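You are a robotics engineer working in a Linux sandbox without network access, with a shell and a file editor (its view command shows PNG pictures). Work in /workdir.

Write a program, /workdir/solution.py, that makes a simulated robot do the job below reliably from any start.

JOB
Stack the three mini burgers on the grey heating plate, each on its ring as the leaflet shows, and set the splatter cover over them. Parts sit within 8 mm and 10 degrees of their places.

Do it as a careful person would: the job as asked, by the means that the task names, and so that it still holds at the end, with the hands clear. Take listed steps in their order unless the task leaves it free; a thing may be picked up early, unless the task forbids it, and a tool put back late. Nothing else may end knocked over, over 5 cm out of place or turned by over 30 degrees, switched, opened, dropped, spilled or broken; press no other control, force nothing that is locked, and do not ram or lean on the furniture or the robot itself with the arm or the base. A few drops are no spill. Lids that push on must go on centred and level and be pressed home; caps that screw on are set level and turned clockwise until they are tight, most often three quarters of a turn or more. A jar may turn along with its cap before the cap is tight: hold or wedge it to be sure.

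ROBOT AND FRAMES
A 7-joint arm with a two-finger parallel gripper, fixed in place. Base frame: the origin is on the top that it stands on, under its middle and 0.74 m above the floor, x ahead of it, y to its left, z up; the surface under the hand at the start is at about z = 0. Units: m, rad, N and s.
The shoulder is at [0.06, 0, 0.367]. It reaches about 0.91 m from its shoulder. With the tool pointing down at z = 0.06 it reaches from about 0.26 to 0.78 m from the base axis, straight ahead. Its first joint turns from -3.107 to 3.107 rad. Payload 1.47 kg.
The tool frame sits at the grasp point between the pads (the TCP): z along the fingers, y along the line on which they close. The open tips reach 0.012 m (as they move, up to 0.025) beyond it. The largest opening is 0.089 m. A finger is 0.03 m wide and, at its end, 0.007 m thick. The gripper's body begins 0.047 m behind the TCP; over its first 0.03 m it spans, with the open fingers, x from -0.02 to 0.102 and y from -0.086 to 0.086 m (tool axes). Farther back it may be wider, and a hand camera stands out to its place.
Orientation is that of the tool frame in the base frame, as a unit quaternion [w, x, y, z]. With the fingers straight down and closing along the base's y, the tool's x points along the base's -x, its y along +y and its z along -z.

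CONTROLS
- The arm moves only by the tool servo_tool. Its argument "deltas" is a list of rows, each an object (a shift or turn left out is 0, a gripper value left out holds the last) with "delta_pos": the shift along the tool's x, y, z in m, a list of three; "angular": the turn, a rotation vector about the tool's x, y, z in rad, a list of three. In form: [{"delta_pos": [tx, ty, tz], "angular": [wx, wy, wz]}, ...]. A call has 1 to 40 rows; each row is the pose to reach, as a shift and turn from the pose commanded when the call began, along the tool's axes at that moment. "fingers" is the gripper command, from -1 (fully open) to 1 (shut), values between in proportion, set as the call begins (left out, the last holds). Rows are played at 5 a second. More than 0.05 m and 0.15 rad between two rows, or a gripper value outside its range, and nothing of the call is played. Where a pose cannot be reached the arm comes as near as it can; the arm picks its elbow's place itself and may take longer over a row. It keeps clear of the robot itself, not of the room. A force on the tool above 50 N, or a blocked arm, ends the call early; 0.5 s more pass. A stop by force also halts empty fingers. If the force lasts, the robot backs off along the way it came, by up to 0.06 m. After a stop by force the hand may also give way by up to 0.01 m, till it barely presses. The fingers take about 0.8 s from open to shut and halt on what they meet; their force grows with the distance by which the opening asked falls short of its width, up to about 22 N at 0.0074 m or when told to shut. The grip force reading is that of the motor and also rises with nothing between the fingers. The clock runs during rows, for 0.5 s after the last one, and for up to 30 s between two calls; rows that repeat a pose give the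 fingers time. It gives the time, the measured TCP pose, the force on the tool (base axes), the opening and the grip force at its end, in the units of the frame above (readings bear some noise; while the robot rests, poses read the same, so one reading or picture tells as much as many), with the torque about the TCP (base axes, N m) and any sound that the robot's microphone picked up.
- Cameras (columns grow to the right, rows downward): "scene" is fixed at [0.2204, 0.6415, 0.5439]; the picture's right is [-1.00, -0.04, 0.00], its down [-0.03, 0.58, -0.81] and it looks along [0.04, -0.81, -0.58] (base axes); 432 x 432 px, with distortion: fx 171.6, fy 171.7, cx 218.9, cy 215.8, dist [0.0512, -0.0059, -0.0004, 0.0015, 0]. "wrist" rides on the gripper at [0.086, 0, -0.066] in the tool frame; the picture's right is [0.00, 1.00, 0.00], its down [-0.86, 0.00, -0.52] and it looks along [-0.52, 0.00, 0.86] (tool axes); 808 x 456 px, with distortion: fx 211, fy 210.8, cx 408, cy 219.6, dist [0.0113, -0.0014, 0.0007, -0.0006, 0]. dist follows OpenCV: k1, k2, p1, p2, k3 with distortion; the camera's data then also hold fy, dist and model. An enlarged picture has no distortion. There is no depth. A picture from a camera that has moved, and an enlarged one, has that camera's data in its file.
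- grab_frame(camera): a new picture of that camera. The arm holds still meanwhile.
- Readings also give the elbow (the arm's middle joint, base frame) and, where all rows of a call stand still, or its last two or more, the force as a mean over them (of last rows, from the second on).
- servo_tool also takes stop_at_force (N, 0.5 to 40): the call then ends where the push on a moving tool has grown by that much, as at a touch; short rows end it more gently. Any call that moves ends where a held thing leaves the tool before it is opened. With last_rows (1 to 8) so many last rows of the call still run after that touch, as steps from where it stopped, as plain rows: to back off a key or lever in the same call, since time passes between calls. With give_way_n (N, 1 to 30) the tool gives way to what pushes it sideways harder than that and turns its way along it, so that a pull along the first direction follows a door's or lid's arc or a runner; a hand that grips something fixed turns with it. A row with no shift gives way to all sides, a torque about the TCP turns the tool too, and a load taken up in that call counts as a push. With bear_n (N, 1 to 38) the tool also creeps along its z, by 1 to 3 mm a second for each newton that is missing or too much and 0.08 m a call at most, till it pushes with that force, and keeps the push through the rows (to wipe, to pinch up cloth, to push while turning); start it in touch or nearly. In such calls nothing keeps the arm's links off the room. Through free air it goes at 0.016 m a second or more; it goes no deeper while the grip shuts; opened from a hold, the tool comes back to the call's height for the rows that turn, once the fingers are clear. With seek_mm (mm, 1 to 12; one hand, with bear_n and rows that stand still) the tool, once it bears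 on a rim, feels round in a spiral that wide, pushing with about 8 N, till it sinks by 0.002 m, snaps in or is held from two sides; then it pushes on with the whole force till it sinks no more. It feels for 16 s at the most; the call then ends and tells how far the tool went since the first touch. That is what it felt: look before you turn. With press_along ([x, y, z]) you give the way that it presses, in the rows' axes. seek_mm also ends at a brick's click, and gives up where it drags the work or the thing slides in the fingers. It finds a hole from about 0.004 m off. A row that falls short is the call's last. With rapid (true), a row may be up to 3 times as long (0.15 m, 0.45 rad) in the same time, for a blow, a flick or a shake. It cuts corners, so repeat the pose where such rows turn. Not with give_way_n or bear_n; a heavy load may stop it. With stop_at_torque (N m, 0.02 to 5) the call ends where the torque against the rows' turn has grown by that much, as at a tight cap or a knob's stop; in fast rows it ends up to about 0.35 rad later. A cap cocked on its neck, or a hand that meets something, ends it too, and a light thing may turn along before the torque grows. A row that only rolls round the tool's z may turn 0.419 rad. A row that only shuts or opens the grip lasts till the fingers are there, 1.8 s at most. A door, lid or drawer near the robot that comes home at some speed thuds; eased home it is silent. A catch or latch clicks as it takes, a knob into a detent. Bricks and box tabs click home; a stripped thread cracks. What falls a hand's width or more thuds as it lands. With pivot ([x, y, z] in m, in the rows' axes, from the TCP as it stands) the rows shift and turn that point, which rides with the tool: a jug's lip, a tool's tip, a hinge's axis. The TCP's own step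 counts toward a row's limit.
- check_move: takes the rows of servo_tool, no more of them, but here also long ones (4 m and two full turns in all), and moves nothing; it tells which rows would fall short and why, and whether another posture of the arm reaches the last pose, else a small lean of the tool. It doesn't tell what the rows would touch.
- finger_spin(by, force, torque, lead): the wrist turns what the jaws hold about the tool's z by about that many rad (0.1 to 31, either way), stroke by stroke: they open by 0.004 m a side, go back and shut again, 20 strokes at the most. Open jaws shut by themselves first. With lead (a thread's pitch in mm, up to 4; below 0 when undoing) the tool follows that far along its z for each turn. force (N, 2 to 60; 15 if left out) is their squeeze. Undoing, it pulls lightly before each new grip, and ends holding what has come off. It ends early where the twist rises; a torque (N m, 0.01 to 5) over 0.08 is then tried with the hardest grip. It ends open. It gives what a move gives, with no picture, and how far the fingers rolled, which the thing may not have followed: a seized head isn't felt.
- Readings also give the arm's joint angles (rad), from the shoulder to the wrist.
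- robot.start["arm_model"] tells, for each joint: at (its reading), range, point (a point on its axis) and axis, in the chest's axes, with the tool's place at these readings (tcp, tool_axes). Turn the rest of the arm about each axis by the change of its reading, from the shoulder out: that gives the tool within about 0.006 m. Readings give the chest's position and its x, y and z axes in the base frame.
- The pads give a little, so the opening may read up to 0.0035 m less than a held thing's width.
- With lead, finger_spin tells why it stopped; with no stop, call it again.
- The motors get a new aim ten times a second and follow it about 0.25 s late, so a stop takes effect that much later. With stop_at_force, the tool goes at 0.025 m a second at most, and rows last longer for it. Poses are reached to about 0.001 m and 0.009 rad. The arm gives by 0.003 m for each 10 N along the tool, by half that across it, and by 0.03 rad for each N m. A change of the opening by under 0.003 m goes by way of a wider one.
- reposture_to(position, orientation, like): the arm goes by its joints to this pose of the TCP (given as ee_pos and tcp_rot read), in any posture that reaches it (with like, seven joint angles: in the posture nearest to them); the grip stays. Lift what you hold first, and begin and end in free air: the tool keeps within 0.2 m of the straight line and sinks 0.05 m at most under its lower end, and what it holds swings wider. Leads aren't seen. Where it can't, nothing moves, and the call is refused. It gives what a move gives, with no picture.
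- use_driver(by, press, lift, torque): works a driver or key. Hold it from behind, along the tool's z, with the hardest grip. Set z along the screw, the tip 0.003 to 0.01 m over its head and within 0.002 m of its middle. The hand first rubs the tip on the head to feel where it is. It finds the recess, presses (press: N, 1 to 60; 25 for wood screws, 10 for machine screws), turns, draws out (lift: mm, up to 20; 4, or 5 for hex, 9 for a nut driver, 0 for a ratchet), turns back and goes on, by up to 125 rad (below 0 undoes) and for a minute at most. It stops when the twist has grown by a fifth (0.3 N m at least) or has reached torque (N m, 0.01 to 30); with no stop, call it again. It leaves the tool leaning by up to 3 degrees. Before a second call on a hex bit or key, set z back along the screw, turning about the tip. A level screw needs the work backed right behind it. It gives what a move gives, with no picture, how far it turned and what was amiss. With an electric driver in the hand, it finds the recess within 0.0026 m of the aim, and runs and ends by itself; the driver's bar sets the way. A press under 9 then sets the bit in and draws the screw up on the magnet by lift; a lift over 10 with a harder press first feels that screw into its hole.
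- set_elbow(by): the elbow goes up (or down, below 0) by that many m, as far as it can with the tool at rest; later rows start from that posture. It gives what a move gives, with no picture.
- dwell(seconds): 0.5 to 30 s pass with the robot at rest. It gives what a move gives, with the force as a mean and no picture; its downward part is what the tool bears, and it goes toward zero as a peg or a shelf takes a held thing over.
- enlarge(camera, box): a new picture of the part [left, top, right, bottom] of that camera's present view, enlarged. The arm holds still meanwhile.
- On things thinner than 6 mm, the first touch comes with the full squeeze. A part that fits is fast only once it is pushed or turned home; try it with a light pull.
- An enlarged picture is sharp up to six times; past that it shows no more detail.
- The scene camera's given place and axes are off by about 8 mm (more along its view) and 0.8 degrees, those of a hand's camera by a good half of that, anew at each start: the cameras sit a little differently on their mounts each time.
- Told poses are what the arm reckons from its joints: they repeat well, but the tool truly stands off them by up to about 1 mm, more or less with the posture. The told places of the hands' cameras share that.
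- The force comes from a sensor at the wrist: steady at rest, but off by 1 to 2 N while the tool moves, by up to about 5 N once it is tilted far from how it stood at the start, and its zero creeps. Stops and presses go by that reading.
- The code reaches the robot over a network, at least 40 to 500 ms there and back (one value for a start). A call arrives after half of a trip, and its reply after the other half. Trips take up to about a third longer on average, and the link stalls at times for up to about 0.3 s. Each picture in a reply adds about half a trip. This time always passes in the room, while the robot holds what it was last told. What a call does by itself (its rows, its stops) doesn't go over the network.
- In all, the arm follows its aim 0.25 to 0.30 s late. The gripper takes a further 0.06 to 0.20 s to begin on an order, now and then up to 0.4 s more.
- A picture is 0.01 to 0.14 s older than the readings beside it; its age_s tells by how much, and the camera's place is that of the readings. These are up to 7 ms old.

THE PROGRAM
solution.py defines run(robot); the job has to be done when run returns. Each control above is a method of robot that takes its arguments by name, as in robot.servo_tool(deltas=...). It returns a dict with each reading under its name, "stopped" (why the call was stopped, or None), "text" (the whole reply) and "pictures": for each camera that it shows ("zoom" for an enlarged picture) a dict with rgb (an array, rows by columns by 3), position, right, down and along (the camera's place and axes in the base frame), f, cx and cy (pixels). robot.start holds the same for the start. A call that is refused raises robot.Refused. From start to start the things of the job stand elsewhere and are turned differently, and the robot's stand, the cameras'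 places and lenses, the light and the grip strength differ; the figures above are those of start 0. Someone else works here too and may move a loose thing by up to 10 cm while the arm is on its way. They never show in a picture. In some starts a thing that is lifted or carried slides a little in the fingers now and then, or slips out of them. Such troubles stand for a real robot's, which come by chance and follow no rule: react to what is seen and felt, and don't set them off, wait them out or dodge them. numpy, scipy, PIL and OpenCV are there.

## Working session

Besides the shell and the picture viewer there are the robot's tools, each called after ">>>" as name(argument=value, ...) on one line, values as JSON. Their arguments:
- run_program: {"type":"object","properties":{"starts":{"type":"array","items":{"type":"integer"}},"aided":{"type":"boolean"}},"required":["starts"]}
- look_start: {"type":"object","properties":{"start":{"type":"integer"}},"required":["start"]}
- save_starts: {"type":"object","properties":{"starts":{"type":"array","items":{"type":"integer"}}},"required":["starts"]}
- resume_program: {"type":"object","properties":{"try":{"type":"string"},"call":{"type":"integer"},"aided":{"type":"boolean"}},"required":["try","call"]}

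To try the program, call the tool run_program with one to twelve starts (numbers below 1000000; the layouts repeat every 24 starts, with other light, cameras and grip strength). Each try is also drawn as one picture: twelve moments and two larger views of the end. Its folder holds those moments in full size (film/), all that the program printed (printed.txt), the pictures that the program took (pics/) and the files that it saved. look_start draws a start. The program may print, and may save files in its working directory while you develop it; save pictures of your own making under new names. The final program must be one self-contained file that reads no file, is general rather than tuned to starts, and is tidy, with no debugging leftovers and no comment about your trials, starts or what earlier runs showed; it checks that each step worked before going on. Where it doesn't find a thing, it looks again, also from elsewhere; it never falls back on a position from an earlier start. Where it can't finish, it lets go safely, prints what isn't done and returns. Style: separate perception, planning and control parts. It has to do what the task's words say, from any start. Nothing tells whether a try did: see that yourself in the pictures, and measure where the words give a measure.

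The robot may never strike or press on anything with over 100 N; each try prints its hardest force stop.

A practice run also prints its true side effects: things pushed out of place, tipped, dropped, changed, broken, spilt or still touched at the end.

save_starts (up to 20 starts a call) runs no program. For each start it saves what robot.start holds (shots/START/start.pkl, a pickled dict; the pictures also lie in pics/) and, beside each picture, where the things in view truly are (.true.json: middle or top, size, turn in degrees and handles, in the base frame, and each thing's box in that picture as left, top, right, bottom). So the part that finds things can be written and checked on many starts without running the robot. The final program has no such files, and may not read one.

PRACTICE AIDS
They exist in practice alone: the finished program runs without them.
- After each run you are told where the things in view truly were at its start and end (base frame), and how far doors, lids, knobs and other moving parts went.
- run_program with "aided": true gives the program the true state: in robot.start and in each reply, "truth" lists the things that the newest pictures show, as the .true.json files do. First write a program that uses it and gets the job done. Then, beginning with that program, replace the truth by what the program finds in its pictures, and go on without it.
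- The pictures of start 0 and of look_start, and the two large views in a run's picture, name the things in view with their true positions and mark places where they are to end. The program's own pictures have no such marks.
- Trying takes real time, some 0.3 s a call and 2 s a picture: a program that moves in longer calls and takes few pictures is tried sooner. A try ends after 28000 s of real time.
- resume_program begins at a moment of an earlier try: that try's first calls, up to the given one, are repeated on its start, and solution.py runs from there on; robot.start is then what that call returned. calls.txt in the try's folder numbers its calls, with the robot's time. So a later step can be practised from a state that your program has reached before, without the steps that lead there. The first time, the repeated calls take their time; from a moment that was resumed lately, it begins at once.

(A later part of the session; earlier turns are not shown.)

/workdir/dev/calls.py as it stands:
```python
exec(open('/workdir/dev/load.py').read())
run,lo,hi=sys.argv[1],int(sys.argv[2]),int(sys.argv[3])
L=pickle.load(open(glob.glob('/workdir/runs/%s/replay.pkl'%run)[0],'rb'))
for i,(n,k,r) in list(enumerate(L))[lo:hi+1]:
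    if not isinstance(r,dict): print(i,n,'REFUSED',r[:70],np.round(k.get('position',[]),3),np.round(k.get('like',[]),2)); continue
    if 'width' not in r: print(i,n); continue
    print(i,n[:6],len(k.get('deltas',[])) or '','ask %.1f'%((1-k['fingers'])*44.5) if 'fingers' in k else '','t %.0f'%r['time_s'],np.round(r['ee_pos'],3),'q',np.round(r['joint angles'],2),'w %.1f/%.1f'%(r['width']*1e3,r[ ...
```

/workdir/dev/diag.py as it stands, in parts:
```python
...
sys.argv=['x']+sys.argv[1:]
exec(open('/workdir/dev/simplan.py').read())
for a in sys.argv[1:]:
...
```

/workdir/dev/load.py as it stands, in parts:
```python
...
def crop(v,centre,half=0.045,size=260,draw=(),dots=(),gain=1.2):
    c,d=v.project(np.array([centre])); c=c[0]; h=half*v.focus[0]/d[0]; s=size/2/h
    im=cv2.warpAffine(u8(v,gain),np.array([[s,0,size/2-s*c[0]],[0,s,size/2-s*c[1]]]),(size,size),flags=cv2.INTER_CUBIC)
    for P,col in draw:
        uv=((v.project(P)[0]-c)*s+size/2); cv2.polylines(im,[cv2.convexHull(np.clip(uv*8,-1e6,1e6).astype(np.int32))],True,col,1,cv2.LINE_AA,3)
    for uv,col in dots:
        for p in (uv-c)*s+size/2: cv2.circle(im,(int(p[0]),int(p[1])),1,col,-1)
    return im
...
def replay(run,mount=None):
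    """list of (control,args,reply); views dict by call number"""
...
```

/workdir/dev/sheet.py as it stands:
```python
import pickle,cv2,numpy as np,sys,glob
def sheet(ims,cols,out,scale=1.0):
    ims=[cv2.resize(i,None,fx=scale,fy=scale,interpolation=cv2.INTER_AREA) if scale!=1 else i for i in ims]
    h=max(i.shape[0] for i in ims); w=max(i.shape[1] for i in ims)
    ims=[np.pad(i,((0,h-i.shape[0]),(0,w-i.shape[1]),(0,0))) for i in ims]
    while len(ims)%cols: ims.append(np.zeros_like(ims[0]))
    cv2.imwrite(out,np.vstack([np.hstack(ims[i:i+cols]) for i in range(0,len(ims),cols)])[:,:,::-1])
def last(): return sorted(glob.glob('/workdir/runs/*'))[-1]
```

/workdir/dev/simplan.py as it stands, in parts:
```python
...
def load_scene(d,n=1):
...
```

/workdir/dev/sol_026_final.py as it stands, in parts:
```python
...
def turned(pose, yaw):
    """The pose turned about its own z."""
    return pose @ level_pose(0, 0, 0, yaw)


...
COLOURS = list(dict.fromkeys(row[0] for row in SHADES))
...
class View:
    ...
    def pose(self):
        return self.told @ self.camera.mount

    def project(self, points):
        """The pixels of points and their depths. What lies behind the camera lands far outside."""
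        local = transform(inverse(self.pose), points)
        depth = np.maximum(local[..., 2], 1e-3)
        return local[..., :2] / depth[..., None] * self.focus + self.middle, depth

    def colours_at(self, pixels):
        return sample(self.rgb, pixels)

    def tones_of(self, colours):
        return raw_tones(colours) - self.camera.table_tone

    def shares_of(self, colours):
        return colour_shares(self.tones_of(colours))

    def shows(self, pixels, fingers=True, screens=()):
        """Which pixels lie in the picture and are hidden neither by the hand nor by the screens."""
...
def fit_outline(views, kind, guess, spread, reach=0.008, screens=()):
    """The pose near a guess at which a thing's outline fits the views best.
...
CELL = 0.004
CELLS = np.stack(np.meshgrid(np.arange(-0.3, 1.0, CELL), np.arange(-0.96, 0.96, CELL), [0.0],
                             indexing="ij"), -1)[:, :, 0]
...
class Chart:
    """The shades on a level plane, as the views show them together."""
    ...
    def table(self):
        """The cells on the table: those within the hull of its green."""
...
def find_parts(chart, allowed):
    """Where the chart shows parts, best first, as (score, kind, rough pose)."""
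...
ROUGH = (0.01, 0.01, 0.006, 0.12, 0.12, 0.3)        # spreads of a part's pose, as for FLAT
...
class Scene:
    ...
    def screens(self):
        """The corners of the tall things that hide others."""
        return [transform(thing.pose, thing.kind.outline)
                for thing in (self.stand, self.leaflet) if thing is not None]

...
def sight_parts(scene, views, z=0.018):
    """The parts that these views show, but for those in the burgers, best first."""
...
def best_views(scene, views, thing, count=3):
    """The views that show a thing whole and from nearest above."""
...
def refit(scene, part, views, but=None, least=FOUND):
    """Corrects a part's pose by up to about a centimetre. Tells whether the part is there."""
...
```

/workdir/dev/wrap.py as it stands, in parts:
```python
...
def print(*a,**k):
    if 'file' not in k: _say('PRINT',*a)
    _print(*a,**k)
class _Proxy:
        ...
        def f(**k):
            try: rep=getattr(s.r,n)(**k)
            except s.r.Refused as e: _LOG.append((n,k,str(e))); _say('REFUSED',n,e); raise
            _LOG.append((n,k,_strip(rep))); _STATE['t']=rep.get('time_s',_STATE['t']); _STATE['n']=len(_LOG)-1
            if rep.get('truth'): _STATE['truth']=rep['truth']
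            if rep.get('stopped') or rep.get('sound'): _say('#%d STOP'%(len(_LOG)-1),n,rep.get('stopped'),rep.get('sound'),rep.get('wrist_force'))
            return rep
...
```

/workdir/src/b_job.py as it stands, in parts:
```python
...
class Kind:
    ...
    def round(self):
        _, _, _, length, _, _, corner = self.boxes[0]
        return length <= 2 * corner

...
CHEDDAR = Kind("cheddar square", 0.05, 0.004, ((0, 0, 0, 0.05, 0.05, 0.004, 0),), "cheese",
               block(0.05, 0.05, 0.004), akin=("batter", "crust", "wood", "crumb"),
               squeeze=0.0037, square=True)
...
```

View /workdir/runs/028_start212/film.png

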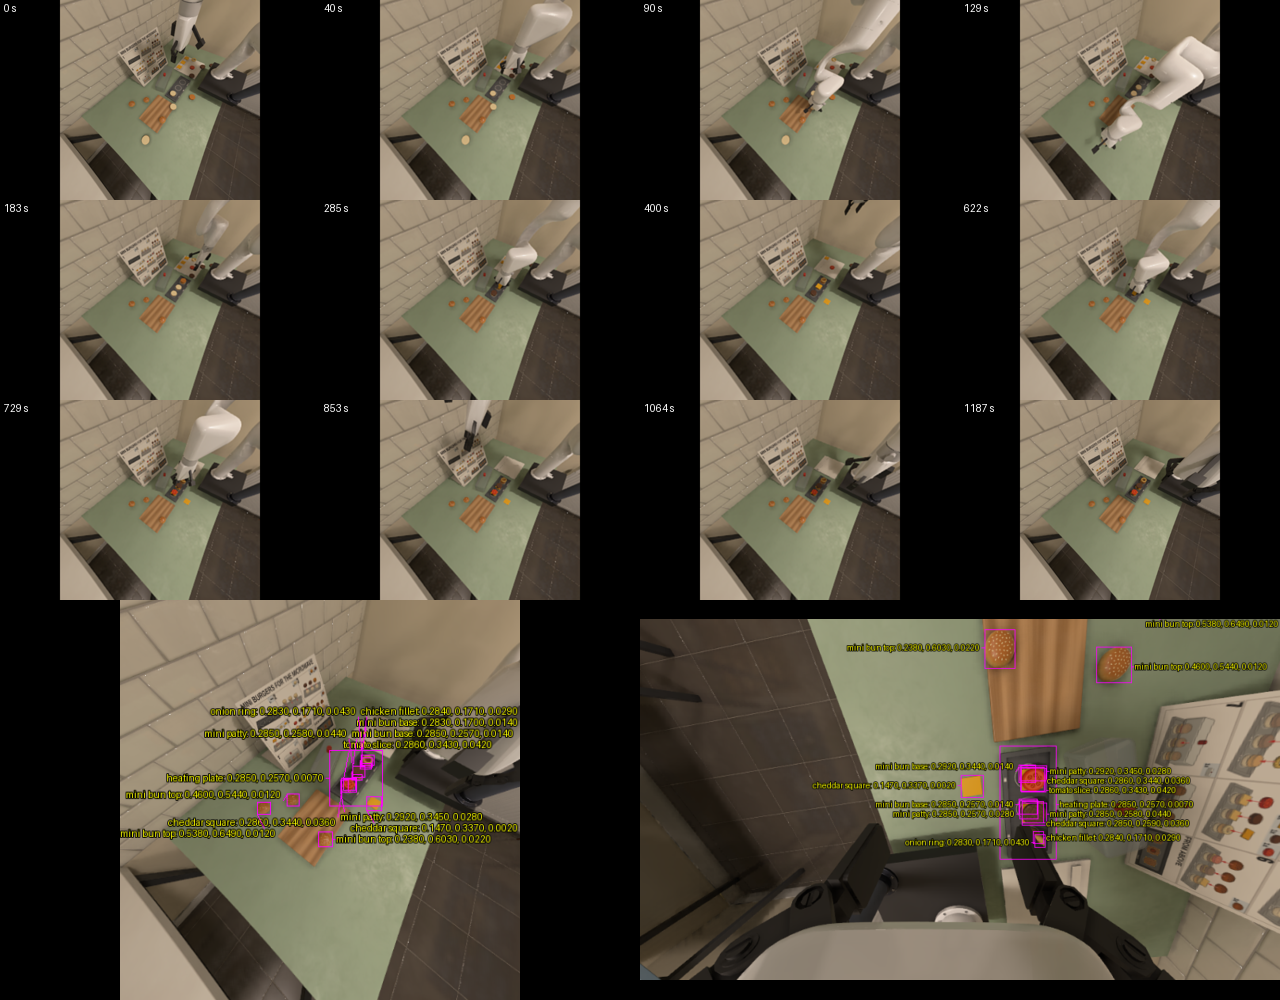

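```bash
cd /workdir; python dev/calls.py 028_start212 250 266 | cut -c1-230; sed -n 91,117p runs/028_start212/dev.txt | cut -c1-200;  sed -n 121,133p runs/028_start212/dev.txt | cut -c1-200; sed -n 170,172p runs/028_start212/dev.txt | cut -c1-200
```

```text
250 grab_frame
251 repost   t 432 [ 0.339 -0.     0.24 ] q [-0.   -0.56  0.    2.81  0.    0.89  1.49] w 88.8/0.1  
252 grab_frame
253 repost   t 434 [ 0.365 -0.258  0.129] q [-0.69  0.17 -0.02  2.51  0.01  0.47  1.48] w 88.8/0.0  
254 repost   t 436 [ 0.107 -0.276  0.24 ] q [-1.39 -0.56 -0.02  2.81 -0.01  0.88  1.51] w 88.8/0.0  
255 grab_frame
256 repost   t 442 [ 0.152 -0.537  0.348] q [-1.34 -0.03 -0.06  2.18  0.    0.56  0.18] w 88.8/0.0 want [ 0.158 -0.572  0.36 ] like [-1.41  0.04  0.01  2.1  -0.    0.51  0.  ] the force on the tool passed its limit at 50 N (the re
257 repost   t 443 [ 0.143 -0.551  0.341] q [-1.34 -0.02 -0.08  2.26  0.04  0.36  0.02] w 88.8/0.1 want [ 0.158 -0.572  0.36 ] like [-1.41  0.04  0.01  2.1  -0.    0.51  0.  ] 
258 servo_ 3  t 444 [ 0.146 -0.513  0.373] q [-1.32 -0.17 -0.08  2.29 -0.02  0.52  0.01] w 88.8/0.0  
259 servo_ 3  t 446 [ 0.154 -0.546  0.365] q [-1.31 -0.05 -0.09  2.19 -0.    0.5  -0.  ] w 88.8/0.1  stopped in row 3: the force on the tool passed its limit at 
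260 servo_ 2  t 447 [ 0.156 -0.554  0.361] q [-1.31 -0.04 -0.09  2.23 -0.03  0.37  0.03] w 88.8/0.0  
261 servo_ 1  t 448 [ 0.156 -0.555  0.36 ] q [-1.3  -0.04 -0.09  2.25 -0.05  0.33  0.05] w 88.8/0.1  stopped in row 1: the force on the tool passed its limit at 
262 servo_ 2  t 449 [ 0.157 -0.553  0.361] q [-1.29 -0.04 -0.1   2.22 -0.02  0.4   0.03] w 88.8/0.1  
263 repost   t 451 [ 0.16  -0.552  0.363] q [-1.29 -0.06 -0.1   2.27 -0.01  0.31  0.04] w 88.8/0.1 want [ 0.504 -0.374  0.36 ] like [-0.71  0.04  0.01  2.1  -0.    0.51  0.  ] the force on the tool passed its limit at 50 N (the re
264 repost   t 453 [ 0.502 -0.376  0.36 ] q [-0.88  0.04  0.18  2.09 -0.02  0.51  0.01] w 88.8/0.1 want [ 0.504 -0.374  0.36 ] like [-0.71  0.04  0.01  2.1  -0.    0.51  0.  ] 
265 grab_frame
266 repost   t 457 [ 0.64 -0.    0.36] q [-0.11  0.04  0.11  2.09 -0.01  0.51  0.01] w 88.8/0.0  
 318.7 MOVE cheddar square [ 0.414 -0.069  0.018] -> [0.286  0.3432 0.034 ]
 322.3 #186 find cheddar square 1 True at [ 0.4139 -0.0698  0.0198] tilt 0 ERR [-0.1  0.2 -0.2] true tilt 0 yawerr 0.2 sup 0.98 sight 1.00
 326.4 #189 find cheddar square 1 True at [ 0.4141 -0.0697  0.0197] tilt 0 ERR [ 0.1  0.3 -0.3] true tilt 0 yawerr 0.2 sup 1.00 sight 1.00
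 326.4 #189 find cheddar square 2 True at [ 0.4141 -0.0698  0.0195] tilt 0 ERR [ 0.1  0.2 -0.5] true tilt 0 yawerr 0.2 sup 0.98 sight 1.00
 326.4 grip twist -1.37 lean -0.00 in hand [ 0.   0.  20.1]
 334.8 squeeze 0.0463 0.048 6.0
 343.1 #199 held [ 3.8 -0.6 22.1] w 0.048 g 5.3 at [0.2856 0.3466 0.087 ] tilt 2 ERR [-0.4  3.6  4. ] true tilt 4 yawerr 3.2 sup 0.69 sight 0.50
 343.1 place False patty [-0.4  0.3] turn 0.000 sup 0.94 sight 0.56
 348.0 #201 STOP servo_tool stopped in row 9: the force on the tool changed by as much as was asked; the commanded pose now lies on the row's line, as far along as the tool got None [-0.3, 0.4, 2.2]
 348.0 short 0.0023
 349.5 let go twist 0.52 [ 0.95  0.42  0.03  2.43 -0.02  0.33 -0.51] [-0.3, 0.5, -0.3]
 350.8 #204 find cheddar square 1 True at [0.2913 0.34   0.0356] tilt 0 ERR [ 0.3 -0.  -0.4] true tilt 0 yawerr -0.2 sup 1.00 sight 1.00
 350.8 MOVE cheddar square [0.291 0.34  0.034] -> [0.286  0.3432 0.034 ]
 354.0 #206 find cheddar square 1 True at [0.2914 0.3401 0.0356] tilt 0 ERR [ 0.4  0.1 -0.4] true tilt 0 yawerr -0.6 sup 1.00 sight 1.00
 357.8 #209 find cheddar square 1 True at [0.2915 0.3401 0.0356] tilt 0 ERR [ 0.5  0.1 -0.4] true tilt 0 yawerr -0.1 sup 1.00 sight 1.00
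 357.8 #209 find cheddar square 2 True at [0.2914 0.34   0.0355] tilt 0 ERR [ 0.4  0.  -0.5] true tilt 0 yawerr -0.2 sup 1.00 sight 1.00
 357.8 grip twist 0.47 lean 0.00 in hand [ 0.   0.  23.5]
 366.2 squeeze 0.0463 0.0484 6.0
 368.8 #216 held [-0.1  0.4 24.1] w 0.0484 g 5.1 at [0.2865 0.3434 0.0857] tilt 1 ERR [-0.5 -0.6 -1.3] true tilt 0 yawerr 2.3 sup 0.81 sight 0.56
 368.8 place True patty [4.5 1.4] turn 0.000 sup 0.93 sight 0.62
 368.8 PRINT Trouble: the plate or a burger is not where it was.
 370.7 #218 held [-0.7  0.5 24.6] w 0.0484 g 5.1 at [0.2915 0.3398 0.0854] tilt 1 ERR [-0.5 -1.2 -1.6] true tilt 1 yawerr -0.5 sup 0.72 sight 0.56
 370.7 place True patty [4.4 1.3] turn 0.000 sup 0.93 sight 0.69
 370.7 PRINT Setting down failed: the plate or a burger is not where it was.
 373.4 #220 held [-0.9  0.6 25.2] w 0.0484 g 5.7 at [0.1483 0.3359 0.0506] tilt 0 ERR [ 0.3 -1.1 -2.4] true tilt 1 yawerr 0.7 sup 1.00 sight 0.55
 379.4 let go twist 0.24 [ 1.24  0.44  0.04  2.62 -0.15  0.09 -0.13] [-0.3, 0.4, -0.1]
 441.5 #256 STOP reposture_to the force on the tool passed its limit at 50 N (the readings are from after the stop); the commanded pose is now the measured one None [-0.1, 4.1, 0.6]
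 462.3 SURVEY 6 plate at [0.2846 0.2573 0.0065] tilt 0 ERR [-0.4  0.3 -0.5] true tilt 0 yawerr 0.2 mount [ 0.0093  0.0007 -0.0047] [ 0.0023 -0.003  -0.0059]
 462.3 MOVE cheddar square [ 0.415 -0.159  0.018] -> [0.2859 0.3433 0.034 ]
 471.2 #274 find cheddar square 1 True at [ 0.4137 -0.1583  0.0198] tilt 0 ERR [-0.3 -0.3 -0.2] true tilt 0 yawerr 0.1 sup 0.95 sight 1.00
 475.9 #277 find cheddar square 1 True at [ 0.4145 -0.1581  0.0198] tilt 0 ERR [ 0.5 -0.1 -0.2] true tilt 0 yawerr 0.4 sup 1.00 sight 1.00
 475.9 #277 find cheddar square 2 True at [ 0.4141 -0.1581  0.0196] tilt 0 ERR [ 0.1 -0.1 -0.4] true tilt 0 yawerr 0.4 sup 0.98 sight 1.00
 475.9 grip twist 0.43 lean 0.00 in hand [ 0.   0.  20.1]
 484.8 squeeze 0.0463 0.0484 7.3
 493.6 #288 held [-1.3 -0.  24.2] w 0.048 g 6.5 at [0.286  0.3434 0.0851] tilt 1 ERR [-0.  -0.6 -0.9] true tilt 0 yawerr -0.1 sup 0.75 sight 0.56
 493.6 place True patty [4.6 1.1] turn 0.000 sup 0.90 sight 0.62
 493.6 PRINT Trouble: the plate or a burger is not where it was.
 499.3 #291 STOP reposture_to the held thing left the tool; the commanded pose is now the measured one None [-0.3, 0.5, -0.2]
 507.3 let go twist 0.42 [-0.34  0.15 -0.07  2.53  0.02  0.48 -0.43] [-0.3, 0.6, 0.0]
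 507.3 PRINT Setting down failed: the cheddar square is not in the hand.
 695.9 adopted patty
 695.9 #403 next_move raised sups []
 695.9 PRINT Trouble: no part for the next step can be found or gripped.
```

```bash
cd /workdir; python - <<'E'
exec(open('/workdir/dev/load.py').read())
seen={}
for d in sorted(glob.glob('runs/02[2458]_start*')):
    s=int(d.split('start')[1])%24
    if s in seen or not os.path.exists(d+'/scene1.pkl'): continue
    S=pickle.load(open(d+'/scene1.pkl','rb')); T=dict(S)['table']; seen[s]=1
    P=CELLS[T][:,:2]
    r=cv2.minAreaRect(P.astype(np.float32))
    pl=[p for n,p in S if n=='heating plate'][0]
    print(s,'x %.2f..%.2f y %.2f..%.2f'%(P[:,0].min(),P[:,0].max(),P[:,1].min(),P[:,1].max()),np.round(cv2.boxPoints(r),2).tolist(),'plate',pl[:2,3].round(2))
E
```

```text
13 x -0.10..0.77 y -0.73..0.63 [[-0.10000000149011612, -0.7300000190734863], [0.7699999809265137, -0.7300000190734863], [0.7699999809265137, 0.6299999952316284], [-0.10000000149011612, 0.6299999952316284]] plate [ 0.27 -0.05]
14 x -0.10..0.77 y -0.73..0.63 [[-0.10000000149011612, -0.7300000190734863], [0.7699999809265137, -0.7300000190734863], [0.7699999809265137, 0.6299999952316284], [-0.10000000149011612, 0.6299999952316284]] plate [ 0.26 -0.05]
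15 x -0.09..0.77 y -0.54..0.83 [[-0.09000000357627869, -0.5400000214576721], [0.7699999809265137, -0.5400000214576721], [0.7699999809265137, 0.8299999833106995], [-0.09000000357627869, 0.8299999833106995]] plate [0.28 0.14]
16 x -0.10..0.77 y -0.64..0.73 [[-0.10000000149011612, 0.7300000190734863], [-0.10000000149011612, -0.6399999856948853], [0.7699999809265137, -0.6399999856948853], [0.7699999809265137, 0.7300000190734863]] plate [0.24 0.06]
17 x -0.09..0.77 y -0.88..0.48 [[-0.09000000357627869, -0.8799999952316284], [0.7699999809265137, -0.8799999952316284], [0.7699999809265137, 0.47999998927116394], [-0.09000000357627869, 0.47999998927116394]] plate [ 0.29 -0.21]
18 x -0.09..0.77 y -0.54..0.83 [[-0.09000000357627869, -0.5400000214576721], [0.7699999809265137, -0.5400000214576721], [0.7699999809265137, 0.8299999833106995], [-0.09000000357627869, 0.8299999833106995]] plate [0.25 0.14]
22 x -0.09..0.77 y -0.54..0.83 [[-0.09000000357627869, -0.5400000214576721], [0.7699999809265137, -0.5400000214576721], [0.7699999809265137, 0.8299999833106995], [-0.09000000357627869, 0.8299999833106995]] plate [0.29 0.16]
1 x -0.10..0.77 y -0.88..0.48 [[-0.10000000149011612, -0.8799999952316284], [0.7699999809265137, -0.8799999952316284], [0.7699999809265137, 0.47999998927116394], [-0.10000000149011612, 0.47999998927116394]] plate [ 0.27 -0.2 ]
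2 x -0.10..0.77 y -0.83..0.54 [[-0.10000000149011612, -0.8299999833106995], [0.7699999809265137, -0.8299999833106995], [0.7699999809265137, 0.5400000214576721], [-0.10000000149011612, 0.5400000214576721]] plate [ 0.24 -0.13]
8 x -0.10..0.77 y -0.88..0.49 [[-0.10000000149011612, -0.8799999952316284], [0.7699999809265137, -0.8799999952316284], [0.7699999809265137, 0.49000000953674316], [-0.10000000149011612, 0.49000000953674316]] plate [ 0.31 -0.21]
11 x -0.30..1.00 y -0.65..0.90 [[-0.44999998807907104, 0.30000001192092896], [0.5199999809265137, -0.6600000262260437], [1.1399999856948853, -0.03999999910593033], [0.17000000178813934, 0.9200000166893005]] plate [0.29 0.06]
12 x -0.10..0.77 y -0.88..0.48 [[-0.10000000149011612, -0.8799999952316284], [0.7699999809265137, -0.8799999952316284], [0.7699999809265137, 0.47999998927116394], [-0.10000000149011612, 0.47999998927116394]] plate [ 0.29 -0.21]
0 x -0.10..0.77 y -0.88..0.48 [[-0.10000000149011612, -0.8799999952316284], [0.7699999809265137, -0.8799999952316284], [0.7699999809265137, 0.47999998927116394], [-0.10000000149011612, 0.47999998927116394]] plate [ 0.27 -0.2 ]
7 x -0.30..1.00 y -0.65..0.90 [[-0.44999998807907104, 0.30000001192092896], [0.5099999904632568, -0.6600000262260437], [1.1299999952316284, -0.03999999910593033], [0.17000000178813934, 0.9200000166893005]] plate [0.33 0.11]
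20 x -0.09..0.77 y -0.44..0.93 [[-0.09000000357627869, 0.9300000071525574], [-0.09000000357627869, -0.4399999976158142], [0.7699999809265137, -0.4399999976158142], [0.7699999809265137, 0.9300000071525574]] plate [0.28 0.26]
3 x -0.09..0.77 y -0.63..0.73 [[-0.09000000357627869, -0.6299999952316284], [0.7699999809265137, -0.6299999952316284], [0.7699999809265137, 0.7300000190734863], [-0.09000000357627869, 0.7300000190734863]] plate [0.27 0.06]
4 x -0.09..0.77 y -0.73..0.63 [[-0.09000000357627869, -0.7300000190734863], [0.7699999809265137, -0.7300000190734863], [0.7699999809265137, 0.6299999952316284], [-0.09000000357627869, 0.6299999952316284]] plate [ 0.29 -0.06]
5 x -0.10..0.77 y -0.92..0.44 [[-0.10000000149011612, 0.4399999976158142], [-0.10000000149011612, -0.9200000166893005], [0.7699999809265137, -0.9200000166893005], [0.7699999809265137, 0.4399999976158142]] plate [ 0.28 -0.25]
6 x -0.09..0.77 y -0.83..0.53 [[-0.09000000357627869, 0.5299999713897705], [-0.09000000357627869, -0.8299999833106995], [0.7699999809265137, -0.8299999833106995], [0.7699999809265137, 0.5299999713897705]] plate [ 0.25 -0.14]
9 x -0.10..0.77 y -0.88..0.48 [[-0.10000000149011612, -0.8799999952316284], [0.7699999809265137, -0.8799999952316284], [0.7699999809265137, 0.47999998927116394], [-0.10000000149011612, 0.47999998927116394]] plate [ 0.29 -0.2 ]
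10 x -0.09..0.77 y -0.92..0.44 [[-0.09000000357627869, 0.4399999976158142], [-0.09000000357627869, -0.9200000166893005], [0.7699999809265137, -0.9200000166893005], [0.7699999809265137, 0.4399999976158142]] plate [ 0.29 -0.26]
19 x -0.10..0.77 y -0.83..0.54 [[-0.10000000149011612, 0.5400000214576721], [-0.10000000149011612, -0.8299999833106995], [0.7699999809265137, -0.8299999833106995], [0.7699999809265137, 0.5400000214576721]] plate [ 0.29 -0.14]
21 x -0.10..0.77 y -0.83..0.53 [[-0.10000000149011612, -0.8299999833106995], [0.7699999809265137, -0.8299999833106995], [0.7699999809265137, 0.5299999713897705], [-0.10000000149011612, 0.5299999713897705]] plate [ 0.27 -0.15]
23 x -0.09..0.77 y -0.54..0.83 [[-0.09000000357627869, -0.5400000214576721], [0.7699999809265137, -0.5400000214576721], [0.7699999809265137, 0.8299999833106995], [-0.09000000357627869, 0.8299999833106995]] plate [0.24 0.16]
```

```bash
cd /workdir; grep -h "short " runs/02[2458]_*/dev.txt | awk '{print $3}' | sort | tr '\n' ' '; echo; grep -B3 -A3 "short " runs/02[58]_*/dev.txt | grep -v STOP | cut -c1-200 | cut -d/ -f2- | sed 's/dev.txt//' | head -50; grep "squeeze 0.02" runs/028_*/dev.txt | cut -d: -f2 | tr '\n' ';'
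```

```text
0.0003 0.0003 0.0003 0.0004 0.0005 0.0005 0.0005 0.0006 0.0006 0.0006 0.0007 0.0007 0.0007 0.0007 0.0008 0.0008 0.0008 0.0009 0.0010 0.0010 0.0011 0.0011 0.0011 0.0013 0.0013 0.0014 0.0014 0.0017 0.0019 0.0019 0.0021 0.0023 0.0023 0.0024 0.0028 0.0041 0.0043 0.0045 0.0047 0.0052 0.0054 0.0059 0.0070 0.0618 0.0678 
025_start150/- 637.4 #364 held [ 0.7  0.4 25.8] w 0.0525 g 1.2 at [ 0.2534 -0.1454  0.1125] tilt 3 ERR [ 0.4 -0.4  0.5] true tilt 0 sup 1.00 sight 0.52
025_start150/- 637.4 place False patty [ 0.7 -1.5] turn 0.000 sup 0.79 sight 0.73
025_start150/: 642.9 short 0.0007
025_start150/- 644.1 let go twist -0.20 [-0.61  0.05 -0.02  2.96  0.07  0.23  0.14] [0.1, 0.0, -0.1]
025_start150/- 645.5 #369 find bun top 1 True at [ 0.2536 -0.1445  0.0619] tilt 0 ERR [-0.4 -0.5 -0.1] true tilt 0 sup 0.64 sight 1.00
025_start150/- 645.5 adopted bun top
--
025_start150/- 670.9 #385 held [ 13.7  -0.3 109.4] w 0.0239 g 27.6 at [ 0.2533 -0.1438  0.1457] tilt 1 sup 0.68 sight 0.88
025_start150/- 670.9 place False heating plate [-1.6  0.2] turn 0.001 sup 0.82 sight 1.00
025_start150/: 677.8 short 0.0011
025_start150/- 679.3 let go twist 0.59 [-0.6  -0.13  0.01  2.91 -0.17  0.52 -0.39] [-0.2, 0.2, -0.9]
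025_start150/- 680.7 #391 find splatter cover 1 True at [ 0.2539 -0.1448  0.0588] tilt 0 sup 0.75 sight 0.94
025_start150/- 680.7 adopted splatter cover
--
025_start152/- 549.0 #367 held [  0.8  -3.  109.8] w 0.024 g 27.4 at [ 0.3119 -0.2014  0.1453] tilt 0 sup 0.64 sight 0.88
025_start152/- 549.0 place False heating plate [-0.6  0.2] turn 0.001 sup 0.89 sight 1.00
025_start152/: 554.2 short 0.0019
025_start152/- 555.3 let go twist 0.71 [-0.65  0.02 -0.04  2.77 -0.02  0.36 -0.7 ] [0.2, 0.1, -0.1]
025_start152/- 556.6 #373 find splatter cover 1 True at [ 0.3112 -0.2029  0.0573] tilt 0 sup 0.67 sight 0.91
025_start152/- 556.6 adopted splatter cover
--
025_start153/- 520.8 #354 held [  0.7  -3.2 108.7] w 0.0241 g 26.6 at [ 0.2893 -0.1967  0.1444] tilt 1 sup 0.61 sight 0.88
025_start153/- 520.8 place False heating plate [-0.7 -0. ] turn 0.002 sup 0.89 sight 1.00
025_start153/: 525.1 short 0.0059
025_start153/: 529.1 short 0.0041
025_start153/: 533.0 short 0.0045
025_start153/- 538.5 let go twist 0.78 [-0.66 -0.01 -0.06  2.82 -0.03  0.35 -0.75] [0.3, -0.2, -0.5]
025_start153/- 539.8 #369 find splatter cover 1 True at [ 0.2912 -0.1996  0.0573] tilt 0 sup 0.76 sight 0.92
025_start153/- 539.8 adopted splatter cover
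--
025_start154/- 443.5 #319 held [-0.5  0.4 25.1] w 0.0524 g 1.1 at [ 0.2931 -0.2558  0.1121] tilt 4 ERR [ 0.1 -1.8  1.1] true tilt 4 sup 0.90 sight 0.45
025_start154/- 443.5 place False patty [-0.1  1.3] turn 0.000 sup 0.70 sight 0.67
025_start154/: 448.2 short 0.0011
025_start154/- 450.3 let go twist -0.21 [-0.84  0.23  0.    2.74 -0.04  0.1   0.24] [0.4, -0.5, 0.6]
025_start154/- 451.5 #325 find bun top 1 True at [ 0.293  -0.2566  0.0622] tilt 0 ERR [ 1.  -1.6  0.2] true tilt 0 sup 0.67 sight 1.00
025_start154/- 451.5 adopted bun top
--
025_start157/- 429.8 #270 held [-0.6 -0.6 25.9] w 0.052 g 1.1 at [0.2724 0.0365 0.1097] tilt 4 ERR [-0.6  0.5  0.7] true tilt 0 sup 0.90 sight 0.47
025_start157/- 429.8 place False tomato slice [-1.4  0.2] turn 0.000 sup 1.00 sight 0.77
025_start157/: 435.0 short 0.0006
025_start157/- 436.3 let go twist -0.68 [0.16 0.01 0.04 3.04 0.35 0.18 0.38] [-0.3, -0.2, -0.2]
025_start157/- 437.6 #275 find bun top 1 True at [0.2727 0.0363 0.0586] tilt 0 ERR [-0.3  0.3 -0.4] true tilt 0 sup 0.75 sight 1.00
025_start157/- 437.6 adopted bun top
--
025_start159/- 398.9 #278 held [-1.2  0.2 23.8] w 0.0518 g 1.1 at [0.2897 0.2271 0.1096] tilt 3 ERR [-0.3  0.1  0.6] true tilt 0 sup 0.96 sight 0.44
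025_start159/- 398.9 place False tomato slice [-0.9 -0.9] turn 0.000 sup 0.74 sight 0.66
025_start159/: 403.0 short 0.0007
025_start159/- 404.3 let go twist -0.61 [ 0.86  0.21 -0.08  2.8  -0.08  0.08  0.7 ] [0.2, 0.0, 0.2]
025_start159/- 405.5 #283 find bun top 1 True at [0.2902 0.2278 0.0585] tilt 0 ERR [-0.8 -0.2 -0.5] true tilt 0 sup 0.75 sight 1.00
025_start159/- 405.5 adopted bun top
 677.8 squeeze 0.0200 0.024 10.5; 621.7 squeeze 0.0200 0.0239 10.7; 692.8 squeeze 0.0200 0.024 10.6; 718.9 squeeze 0.0200 0.024 11.2; 609.6 squeeze 0.0200 0.0239 13.7; 656.7 squeeze 0.0200 0.0239 11.0; 638.6 squeeze 0.0200 0.0241 8.1; 570.5 squeeze 0.0200 0.0241 10.3; 484.1 squeeze 0.0200 0.0241 13.5; 500.8 squeeze 0.0200 0.0241 14.1; 828.5 squeeze 0.0200 0.024 10.5;
```

```bash
cd /workdir; cat > dev/t_flat.py <<'E'
exec(open('/workdir/dev/simplan.py').read())
L,V=replay('028_start212'); sc=load_scene('/workdir/runs/028_start212',2)
ids=[i for i in V.ids if 225<i<247]; print(ids)
views=[V[i] for i in ids]
for z in (0.018,0.004):
    for s,k,p in find_parts(Chart(views,z,sc.screens()),sc.table):
        if k is CHEDDAR: print(z,round(s,2),p[:3,3])
    for part in sight_parts(sc,views,z):
        if part.kind is CHEDDAR:
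            b=best_views(sc,views,part); p0=part.pose
            r=[fit_outline(b,CHEDDAR,turned(p0,t),ROUGH,0.012,sc.screens()) for t in np.radians((0,30,60))]
            print([v.n for v in b],[(f.pose[:3,3].round(3).tolist(),round(f.support,2),round(f.sight,2)) for f in r]); print(refit(sc,part,b),part.pose[:3,3])
ims=[crop(v,(0.147,0.337,0.002),0.08,200) for v in views]
cv2.imwrite('/workdir/pics/v.png',np.hstack(ims)[...,::-1])
E
python dev/t_flat.py
```

```text
[228, 230, 232, 234, 236, 240, 242, 244, 246]
0.018 1.0 [ 0.416 -0.16   0.   ]
0.018 0.81 [0.284 0.256 0.   ]
[234, 244, 240] [([0.415, -0.159, 0.017], 0.97, 0.93), ([0.415, -0.159, 0.017], 0.93, 0.94), ([0.415, -0.159, 0.017], 0.96, 0.93)]
True [ 0.4146 -0.1586  0.0171]
[244, 246, 242] [([0.285, 0.259, 0.033], 0.91, 1.0), ([0.285, 0.259, 0.034], 0.88, 1.0), ([0.285, 0.259, 0.033], 0.9, 1.0)]
True [0.2849 0.259  0.0332]
0.004 0.89 [ 0.412 -0.156  0.   ]
0.004 0.7 [0.284 0.252 0.   ]
[234, 244, 240] [([0.415, -0.159, 0.017], 0.97, 0.93), ([0.415, -0.159, 0.017], 0.87, 0.93), ([0.415, -0.159, 0.017], 0.86, 0.93)]
True [ 0.4146 -0.1586  0.0171]
[244, 246, 242] [([0.285, 0.259, 0.033], 0.91, 1.0), ([0.285, 0.252, 0.02], 0.24, 1.0), ([0.286, 0.259, 0.034], 0.84, 1.0)]
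True [0.2849 0.259  0.0332]
```

```bash
cd /workdir; cat >> dev/t_flat.py <<'E'
ch=Chart(views,0.018,sc.screens()); i,j=int((0.147+.3)/CELL),int((0.337+.96)/CELL)
print(sc.table[i,j],dict(zip(COLOURS,ch.shares[i,j].round(2))))
print([(round(s,2),k.name,p[:2,3].round(3)) for s,k,p in find_parts(ch,sc.table)])
for v in views:
    px=v.project(np.array([[0.147,0.337,0.004]]))[0][None]; print(v.n,v.shows(px,screens=sc.screens()),v.tones_of(v.colours_at(px)).round(2),COLOURS[v.shares_of(v.colours_at(px)).argmax()])
E
python dev/t_flat.py | tail -12
```

```text
True [0.2849 0.259  0.0332]
True {'table': np.float32(0.0), 'veiled table': np.float32(0.0), 'grey': np.float32(0.0), 'white': np.float32(0.0), 'wood': np.float32(0.0), 'crumb': np.float32(0.0), 'crust': np.float32(0.02), 'breading': np.float32(0.0), 'beef': np.float32(0.0), 'batter': np.float32(0.77), 'cheese': np.float32(0.2), 'tomato': np.float32(0.0), 'red': np.float32(0.0), 'black': np.float32(0.0)}
[(1.0, 'cheddar square', array([ 0.416, -0.16 ])), (0.98, 'patty', array([0.292, 0.344])), (0.96, 'tomato slice', array([ 0.296, -0.064])), (0.91, 'patty', array([ 0.124, -0.236])), (0.88, 'bun top', array([0.24, 0.6 ])), (0.82, 'bun top', array([0.532, 0.644])), (0.81, 'cheddar square', array([0.284, 0.256])), (0.81, 'bun top', array([0.456, 0.54 ])), (0.58, 'onion ring', array([0.156, 0.34 ])), (0.5, 'onion ring', array([0.276, 0.168]))]
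228 [[ True]] [[[0.37 1.09 0.19]]] cheese
230 [[ True]] [[[0.23 0.12 0.49]]] crumb
232 [[False]] [[[ 0.18  0.02 -1.47]]] black
234 [[False]] [[[ 0.15 -0.03  0.04]]] white
236 [[False]] [[[ 0.02 -0.24 -3.41]]] black
240 [[ True]] [[[0.27 0.23 0.43]]] batter
242 [[ True]] [[[0.33 0.56 0.36]]] batter
244 [[ True]] [[[0.31 0.42 0.31]]] batter
246 [[ True]] [[[0.29 0.32 0.34]]] batter
```

View /workdir/pics/v.png

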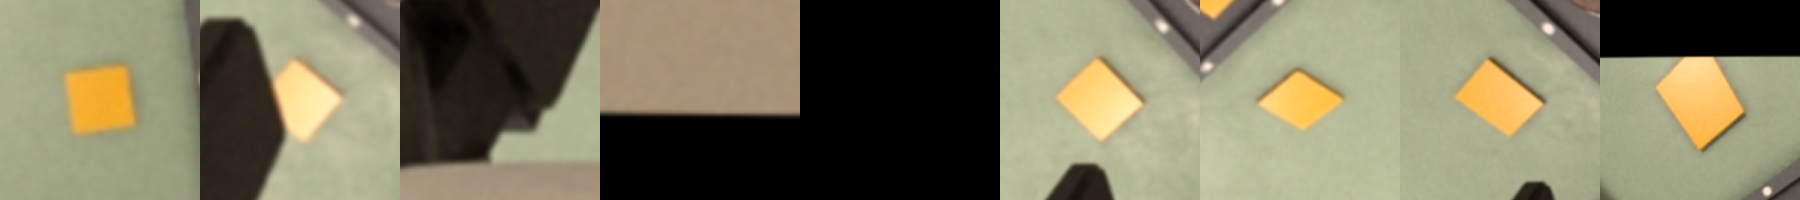

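```bash
cd /workdir; grep -B7 -A6 "no part" runs/028_start215/dev.txt | cut -c1-190; grep -B12 "not where it was" runs/028_start214/dev.txt | cut -c1-190;  grep -v REFUSED runs/028_start232/dev.txt | grep -B5 -A3 "does not get" | cut -c1-190; grep -c REFUSED runs/028_*/dev.txt | cut -d_ -f2 | tr '\n' ' '
```

```text
 508.7 #317 find bun top 2 True at [0.4804 0.3655 0.0123] tilt 0 ERR [0.4 0.5 0.3] true tilt 0 sup 0.99 sight 1.00
 508.7 grip twist 0.07 lean 0.00 in hand [ 0.  -0.  24.1]
 516.4 squeeze 0.0520 0.0518 1.1
 520.9 #324 STOP reposture_to the held thing left the tool; the commanded pose is now the measured one None [-0.9, -1.4, -1.5]
 528.3 let go twist -0.20 [ 0.75  0.06  0.13  2.66 -0.01  0.42  0.21] [0.0, 0.2, -0.4]
 528.3 PRINT Trouble: the bun top is not in the hand.
 528.3 #330 next_move raised sups []
 528.3 PRINT Trouble: no part for the next step can be found or gripped.
 590.0 SURVEY 3 plate at [0.238  0.1546 0.0065] tilt 0 ERR [ 0.  -0.4 -0.5] true tilt 0 yawerr -0.2 mount [-0.0013 -0.0058  0.0011] [ 0.005  -0.0042  0.0124]
 590.0 MOVE bun top [0.305 0.337 0.008] -> [0.2502 0.2397 0.047 ]
 598.5 #353 find bun top 1 True at [0.3042 0.3341 0.0191] tilt 13 ERR [0.2 1.1 0.1] true tilt 17 sup 1.00 sight 1.00
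 601.9 #356 find bun top 1 True at [0.304  0.3338 0.0193] tilt 12 ERR [-0.   0.8  0.3] true tilt 17 sup 1.00 sight 1.00
 601.9 #356 find bun top 2 True at [0.3042 0.3341 0.0198] tilt 13 ERR [0.2 1.1 0.8] true tilt 17 sup 0.99 sight 1.00
 601.9 grip twist 0.66 lean 0.00 in hand [ 0.  -0.  24.1]
 438.5 MOVE patty [ 0.28  -0.198  0.01 ] -> [0.2877 0.1558 0.038 ]
 442.2 #275 find patty 1 True at [ 0.2799 -0.199   0.0161] tilt 0 ERR [-0.1 -1.   0.1] true tilt 0 sup 0.95 sight 1.00
 445.7 #278 find patty 1 True at [ 0.2806 -0.199   0.0161] tilt 0 ERR [ 0.6 -1.   0.1] true tilt 0 sup 0.94 sight 1.00
 445.7 #278 find patty 2 True at [ 0.2802 -0.1989  0.016 ] tilt 0 ERR [ 0.2 -0.9 -0. ] true tilt 0 sup 0.91 sight 1.00
 445.7 grip twist -0.05 lean -0.00 in hand [-0.   0.  24.1]
 453.2 squeeze 0.0520 0.0544 5.9
 457.4 #284 STOP reposture_to the held thing left the tool; the commanded pose is now the measured one None [-0.5, 0.4, -0.1]
 464.7 let go twist -0.14 [-0.44  0.    0.37  2.89 -0.04  0.25  0.18] [-0.2, 0.1, -0.2]
 464.7 PRINT Trouble: the patty is not in the hand.
 464.7 MOVE patty [ 0.347 -0.021  0.   ] -> [0.2877 0.1558 0.038 ]
 473.0 #292 find patty 1 False at [ 0.3469 -0.0213  0.006 ] tilt 0 ERR [ 48.9 155.7 -10. ] true tilt 0 sups [0.0, 0.0, 0.0]
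 473.0 #292 approach raised sups []
 473.0 PRINT Trouble: the patty is not where it was.
 450.6 #269 find cheddar square 2 True at [ 0.4148 -0.3589  0.0196] tilt 0 ERR [ 0.8 -0.9 -0.4] true tilt 0 yawerr 0.3 sup 1.00 sight 1.00
 450.6 grip twist -0.78 lean 0.15 in hand [ 0.  -0.  22.3]
 458.2 squeeze 0.0463 0.048 5.7
 467.2 #280 held [-1.2 -0.1 22.8] w 0.048 g 5.2 at [ 0.2375 -0.0244  0.1035] tilt 2 ERR [-0.5  0.6 -0.5] true tilt 1 yawerr -2.3 sup 1.00 sight 0.48
 467.2 place False onion ring [-0.4 -0.2] turn 0.000 sup 1.00 sight 0.50
 470.4 PRINT Trouble: the hand does not get where it should.
 480.5 #291 held [-1.4  0.1 23.3] w 0.048 g 5.5 at [ 0.4145 -0.3584  0.0694] tilt 2 ERR [ 0.5  0.6 -0.6] true tilt 1 yawerr 0.4 sup 0.91 sight 0.52
 485.5 let go twist -0.79 [-0.76  0.63 -0.02  2.15 -0.25  0.3   1.04] [-0.1, 0.2, -0.2]
 512.0 SURVEY 6 plate at [0.2426 0.0615 0.0065] tilt 0 ERR [ 0.6  0.5 -0.5] true tilt 0 yawerr -0.7 mount [-0.0014 -0.0026  0.003 ] [-0.0005  0.0045 -0.0045]
--
 528.5 #322 find cheddar square 2 True at [ 0.4145 -0.3603  0.0196] tilt 0 ERR [ 0.5 -1.3 -0.4] true tilt 0 yawerr 0.5 sup 1.00 sight 1.00
 528.5 grip twist -0.79 lean 0.15 in hand [ 0.   0.  22.3]
 536.2 squeeze 0.0463 0.048 5.1
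 545.2 #333 held [-1.3 -0.2 22.3] w 0.048 g 5.4 at [ 0.2362 -0.0243  0.104 ] tilt 2 ERR [ 0.2 -0.3 -1. ] true tilt 0 yawerr -2.7 sup 1.00 sight 0.48
 545.2 place False onion ring [ 0.7 -0.2] turn 0.000 sup 1.00 sight 0.52
 548.3 PRINT Trouble: the hand does not get where it should.
 558.4 #344 held [-1.3 -0.2 22.7] w 0.048 g 5.2 at [ 0.4139 -0.3601  0.0695] tilt 1 ERR [ 0.9 -0.1 -1.5] true tilt 2 yawerr -1.9 sup 0.97 sight 0.48
 563.5 let go twist -0.76 [-0.73  0.64 -0.04  2.12 -0.25  0.34  1.02] [0.2, 0.2, -0.2]
 592.6 SURVEY 6 plate at [0.2427 0.0614 0.0065] tilt 0 ERR [ 0.7  0.4 -0.5] true tilt 0 yawerr -0.7 mount [-0.0014 -0.0026  0.003 ] [-0.0005  0.0045 -0.0045]
start208/dev.txt:3 start212/dev.txt:0 start213/dev.txt:0 start214/dev.txt:0 start215/dev.txt:1 start216/dev.txt:0 start217/dev.txt:0 start218/dev.txt:0 start219/dev.txt:0 start220/dev.txt:0 start221/dev.txt:0 start232/dev.txt:1 
```

```bash
cd /workdir; python dev/calls.py 028_start232 275 290 | cut -c1-200; python dev/calls.py 028_start232 331 338 | cut -c1-200; grep "let go" runs/028_start232/dev.txt | tail -7| cut -c1-120; python dev/calls.py 028_start215 320 331 | cut -c1-200
```

```text
275 repost   t 461 [ 0.449 -0.287  0.117] q [-0.61  0.35 -0.05  2.36 -0.78  0.22  1.37] w 48.0/5.8  
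276 repost   t 463 [ 0.46  -0.194  0.135] q [-0.56  0.22  0.    2.49 -1.34  0.1   1.74] w 48.0/6.0  
277 repost   t 464 [ 0.424 -0.096  0.137] q [-0.5   0.1   0.03  2.63 -1.88 -0.02  2.07] w 48.0/5.9  
278 repost   t 466 [ 0.339 -0.028  0.13 ] q [-0.47 -0.04  0.05  2.81 -2.18 -0.13  2.13] w 48.0/5.3 want [ 0.339 -0.029  0.13 ] like [-0.46 -0.02  0.09  2.76 -2.41 -0.14  2.41] 
279 repost   t 467 [ 0.235 -0.024  0.124] q [-0.59 -0.16  0.25  2.9  -2.8  -0.26  2.53] w 48.0/5.2 want [ 0.235 -0.025  0.124] like [-0.39 -0.15  0.12  2.89 -2.94 -0.26  2.75] 
280 grab_frame
281 servo_ 2  t 469 [ 0.236 -0.024  0.098] q [-0.76 -0.02  0.55  2.88 -3.   -0.14  2.83] w 48.0/5.9  
282 servo_ 1  t 470 [ 0.236 -0.024  0.099] q [-0.76 -0.02  0.55  2.88 -3.   -0.14  2.83] w 48.0/5.5  
283 servo_ 1  t 470 [ 0.236 -0.024  0.099] q [-0.76 -0.02  0.55  2.88 -3.   -0.14  2.83] w 48.0/5.6  
284 repost   t 472 [ 0.235 -0.025  0.13 ] q [-0.63 -0.18  0.36  2.89 -2.87 -0.3   2.64] w 48.0/5.7 want [ 0.235 -0.025  0.13 ] like [-0.47 -0.17  0.24  2.88 -2.96 -0.29  2.77] 
285 repost   t 474 [ 0.354 -0.03   0.141] q [-0.5  -0.06  0.14  2.75 -2.37 -0.13  2.35] w 48.0/5.6  
286 repost   t 475 [ 0.446 -0.108  0.161] q [-0.55  0.05  0.1   2.61 -1.82  0.02  2.  ] w 48.0/5.7  
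287 repost   t 476 [ 0.475 -0.218  0.167] q [-0.59  0.17  0.04  2.46 -1.3   0.18  1.67] w 48.0/5.7  
288 repost   t 478 [ 0.452 -0.31   0.154] q [-0.67  0.28  0.01  2.33 -0.76  0.33  1.31] w 48.0/5.9  
289 repost   t 480 [ 0.415 -0.357  0.13 ] q [-0.7   0.39 -0.06  2.19 -0.2   0.49  0.94] w 48.0/5.4  
290 repost   t 480 [ 0.415 -0.357  0.091] q [-0.76  0.49 -0.01  2.18 -0.28  0.4   1.01] w 48.0/5.5  
331 repost   t 544 [ 0.339 -0.029  0.131] q [-0.51 -0.04  0.09  2.8  -2.2  -0.13  2.15] w 48.0/5.6 want [ 0.339 -0.03   0.13 ] like [-0.46 -0.02  0.1   2.76 -2.41 -0.14  2.42] 
332 repost   t 545 [ 0.234 -0.024  0.124] q [-0.55 -0.16  0.23  2.9  -2.84 -0.26  2.6 ] w 48.0/5.4 want [ 0.234 -0.024  0.124] like [-0.39 -0.15  0.13  2.89 -2.94 -0.26  2.75] 
333 grab_frame
334 servo_ 2  t 547 [ 0.235 -0.024  0.099] q [-0.72 -0.02  0.54  2.88 -3.04 -0.14  2.91] w 48.0/5.7  
335 servo_ 1  t 548 [ 0.234 -0.024  0.099] q [-0.72 -0.03  0.54  2.88 -3.04 -0.15  2.91] w 48.0/5.8  
336 servo_ 1  t 548 [ 0.234 -0.024  0.099] q [-0.72 -0.03  0.54  2.88 -3.04 -0.15  2.91] w 48.0/5.4  
337 repost   t 550 [ 0.233 -0.024  0.13 ] q [-0.62 -0.19  0.36  2.89 -2.88 -0.3   2.67] w 48.0/5.5  
338 repost   t 552 [ 0.354 -0.028  0.143] q [-0.49 -0.06  0.16  2.75 -2.39 -0.13  2.4 ] w 48.0/5.7  
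 629.8 let go twist 0.07 [-0.94  0.09  0.53  2.91 -2.71 -0.02  2.37] [0.3, -0.5, -0.4]
 661.4 let go twist -0.20 [ 0.67  0.14 -0.01  2.87  0.12  0.32  0.08] [-0.3, 0.2, -0.4]
 705.0 let go twist -0.13 [ 0.05  0.31  0.45  2.69  2.56 -0.24 -2.28] [0.4, 0.2, -0.4]
 737.0 let go twist -0.20 [ 0.7   0.06 -0.03  2.97  0.07  0.18  0.14] [0.0, 0.1, -0.3]
 767.2 let go twist 0.39 [ 0.42 -0.01 -0.05  2.97 -0.21  0.45 -0.15] [-0.2, 1.0, 0.0]
 808.9 let go twist 1.15 [-1.08  0.18  0.22  2.95 -2.08 -0.17  0.23] [0.2, -0.5, -0.8]
 848.5 let go twist -0.39 [ 0.72 -0.04 -0.16  2.84  2.78 -0.24 -2.17] [0.3, -0.4, 0.0]
320 servo_ 1 ask 52.0 t 515 [0.48  0.364 0.025] q [ 0.69  0.8   0.03  1.83 -0.05  0.51 -0.04] w 51.8/1.3  
321 dwell   t 516 [0.48  0.364 0.025] q [ 0.69  0.8   0.03  1.83 -0.05  0.51 -0.04] w 51.8/1.1  
322 servo_ 2  t 518 [0.48  0.366 0.073] q [ 0.68  0.69  0.04  1.86 -0.04  0.6  -0.04] w 51.8/1.4  
323 repost   t 519 [0.48  0.365 0.13 ] q [ 0.67  0.56  0.05  1.87 -0.04  0.71 -0.05] w 51.8/1.6  
324 repost   t 521 [0.285 0.272 0.128] q [ 0.75  0.06  0.13  2.67 -0.01  0.42  0.21] w 51.5/0.1 want [0.25  0.239 0.122] like [ 0.77 -0.05  0.13  2.83  0.01  0.36  0.25] the held thing left the tool; 
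325 dwell   t 522 [0.287 0.274 0.13 ] q [ 0.75  0.06  0.13  2.66 -0.01  0.42  0.21] w 51.5/0.1  
326 dwell   t 523 [0.287 0.274 0.129] q [ 0.75  0.06  0.13  2.66 -0.01  0.42  0.21] w 51.5/0.1  
327 dwell   t 524 [0.287 0.274 0.129] q [ 0.75  0.06  0.13  2.66 -0.01  0.42  0.21] w 51.5/0.2  
328 dwell   t 526 [0.287 0.274 0.129] q [ 0.75  0.06  0.13  2.66 -0.01  0.42  0.21] w 51.5/0.0  
329 dwell   t 527 [0.287 0.274 0.129] q [ 0.75  0.06  0.13  2.66 -0.01  0.42  0.21] w 51.5/0.0  
330 servo_ 1 ask 72.0 t 528 [0.287 0.274 0.129] q [ 0.75  0.06  0.13  2.66 -0.01  0.42  0.21] w 71.7/0.1  
331 servo_ 1 ask 89.0 t 560 [0.287 0.274 0.129] q [ 0.75  0.06  0.13  2.66 -0.01  0.42  0.21] w 89.0/0.1  
```

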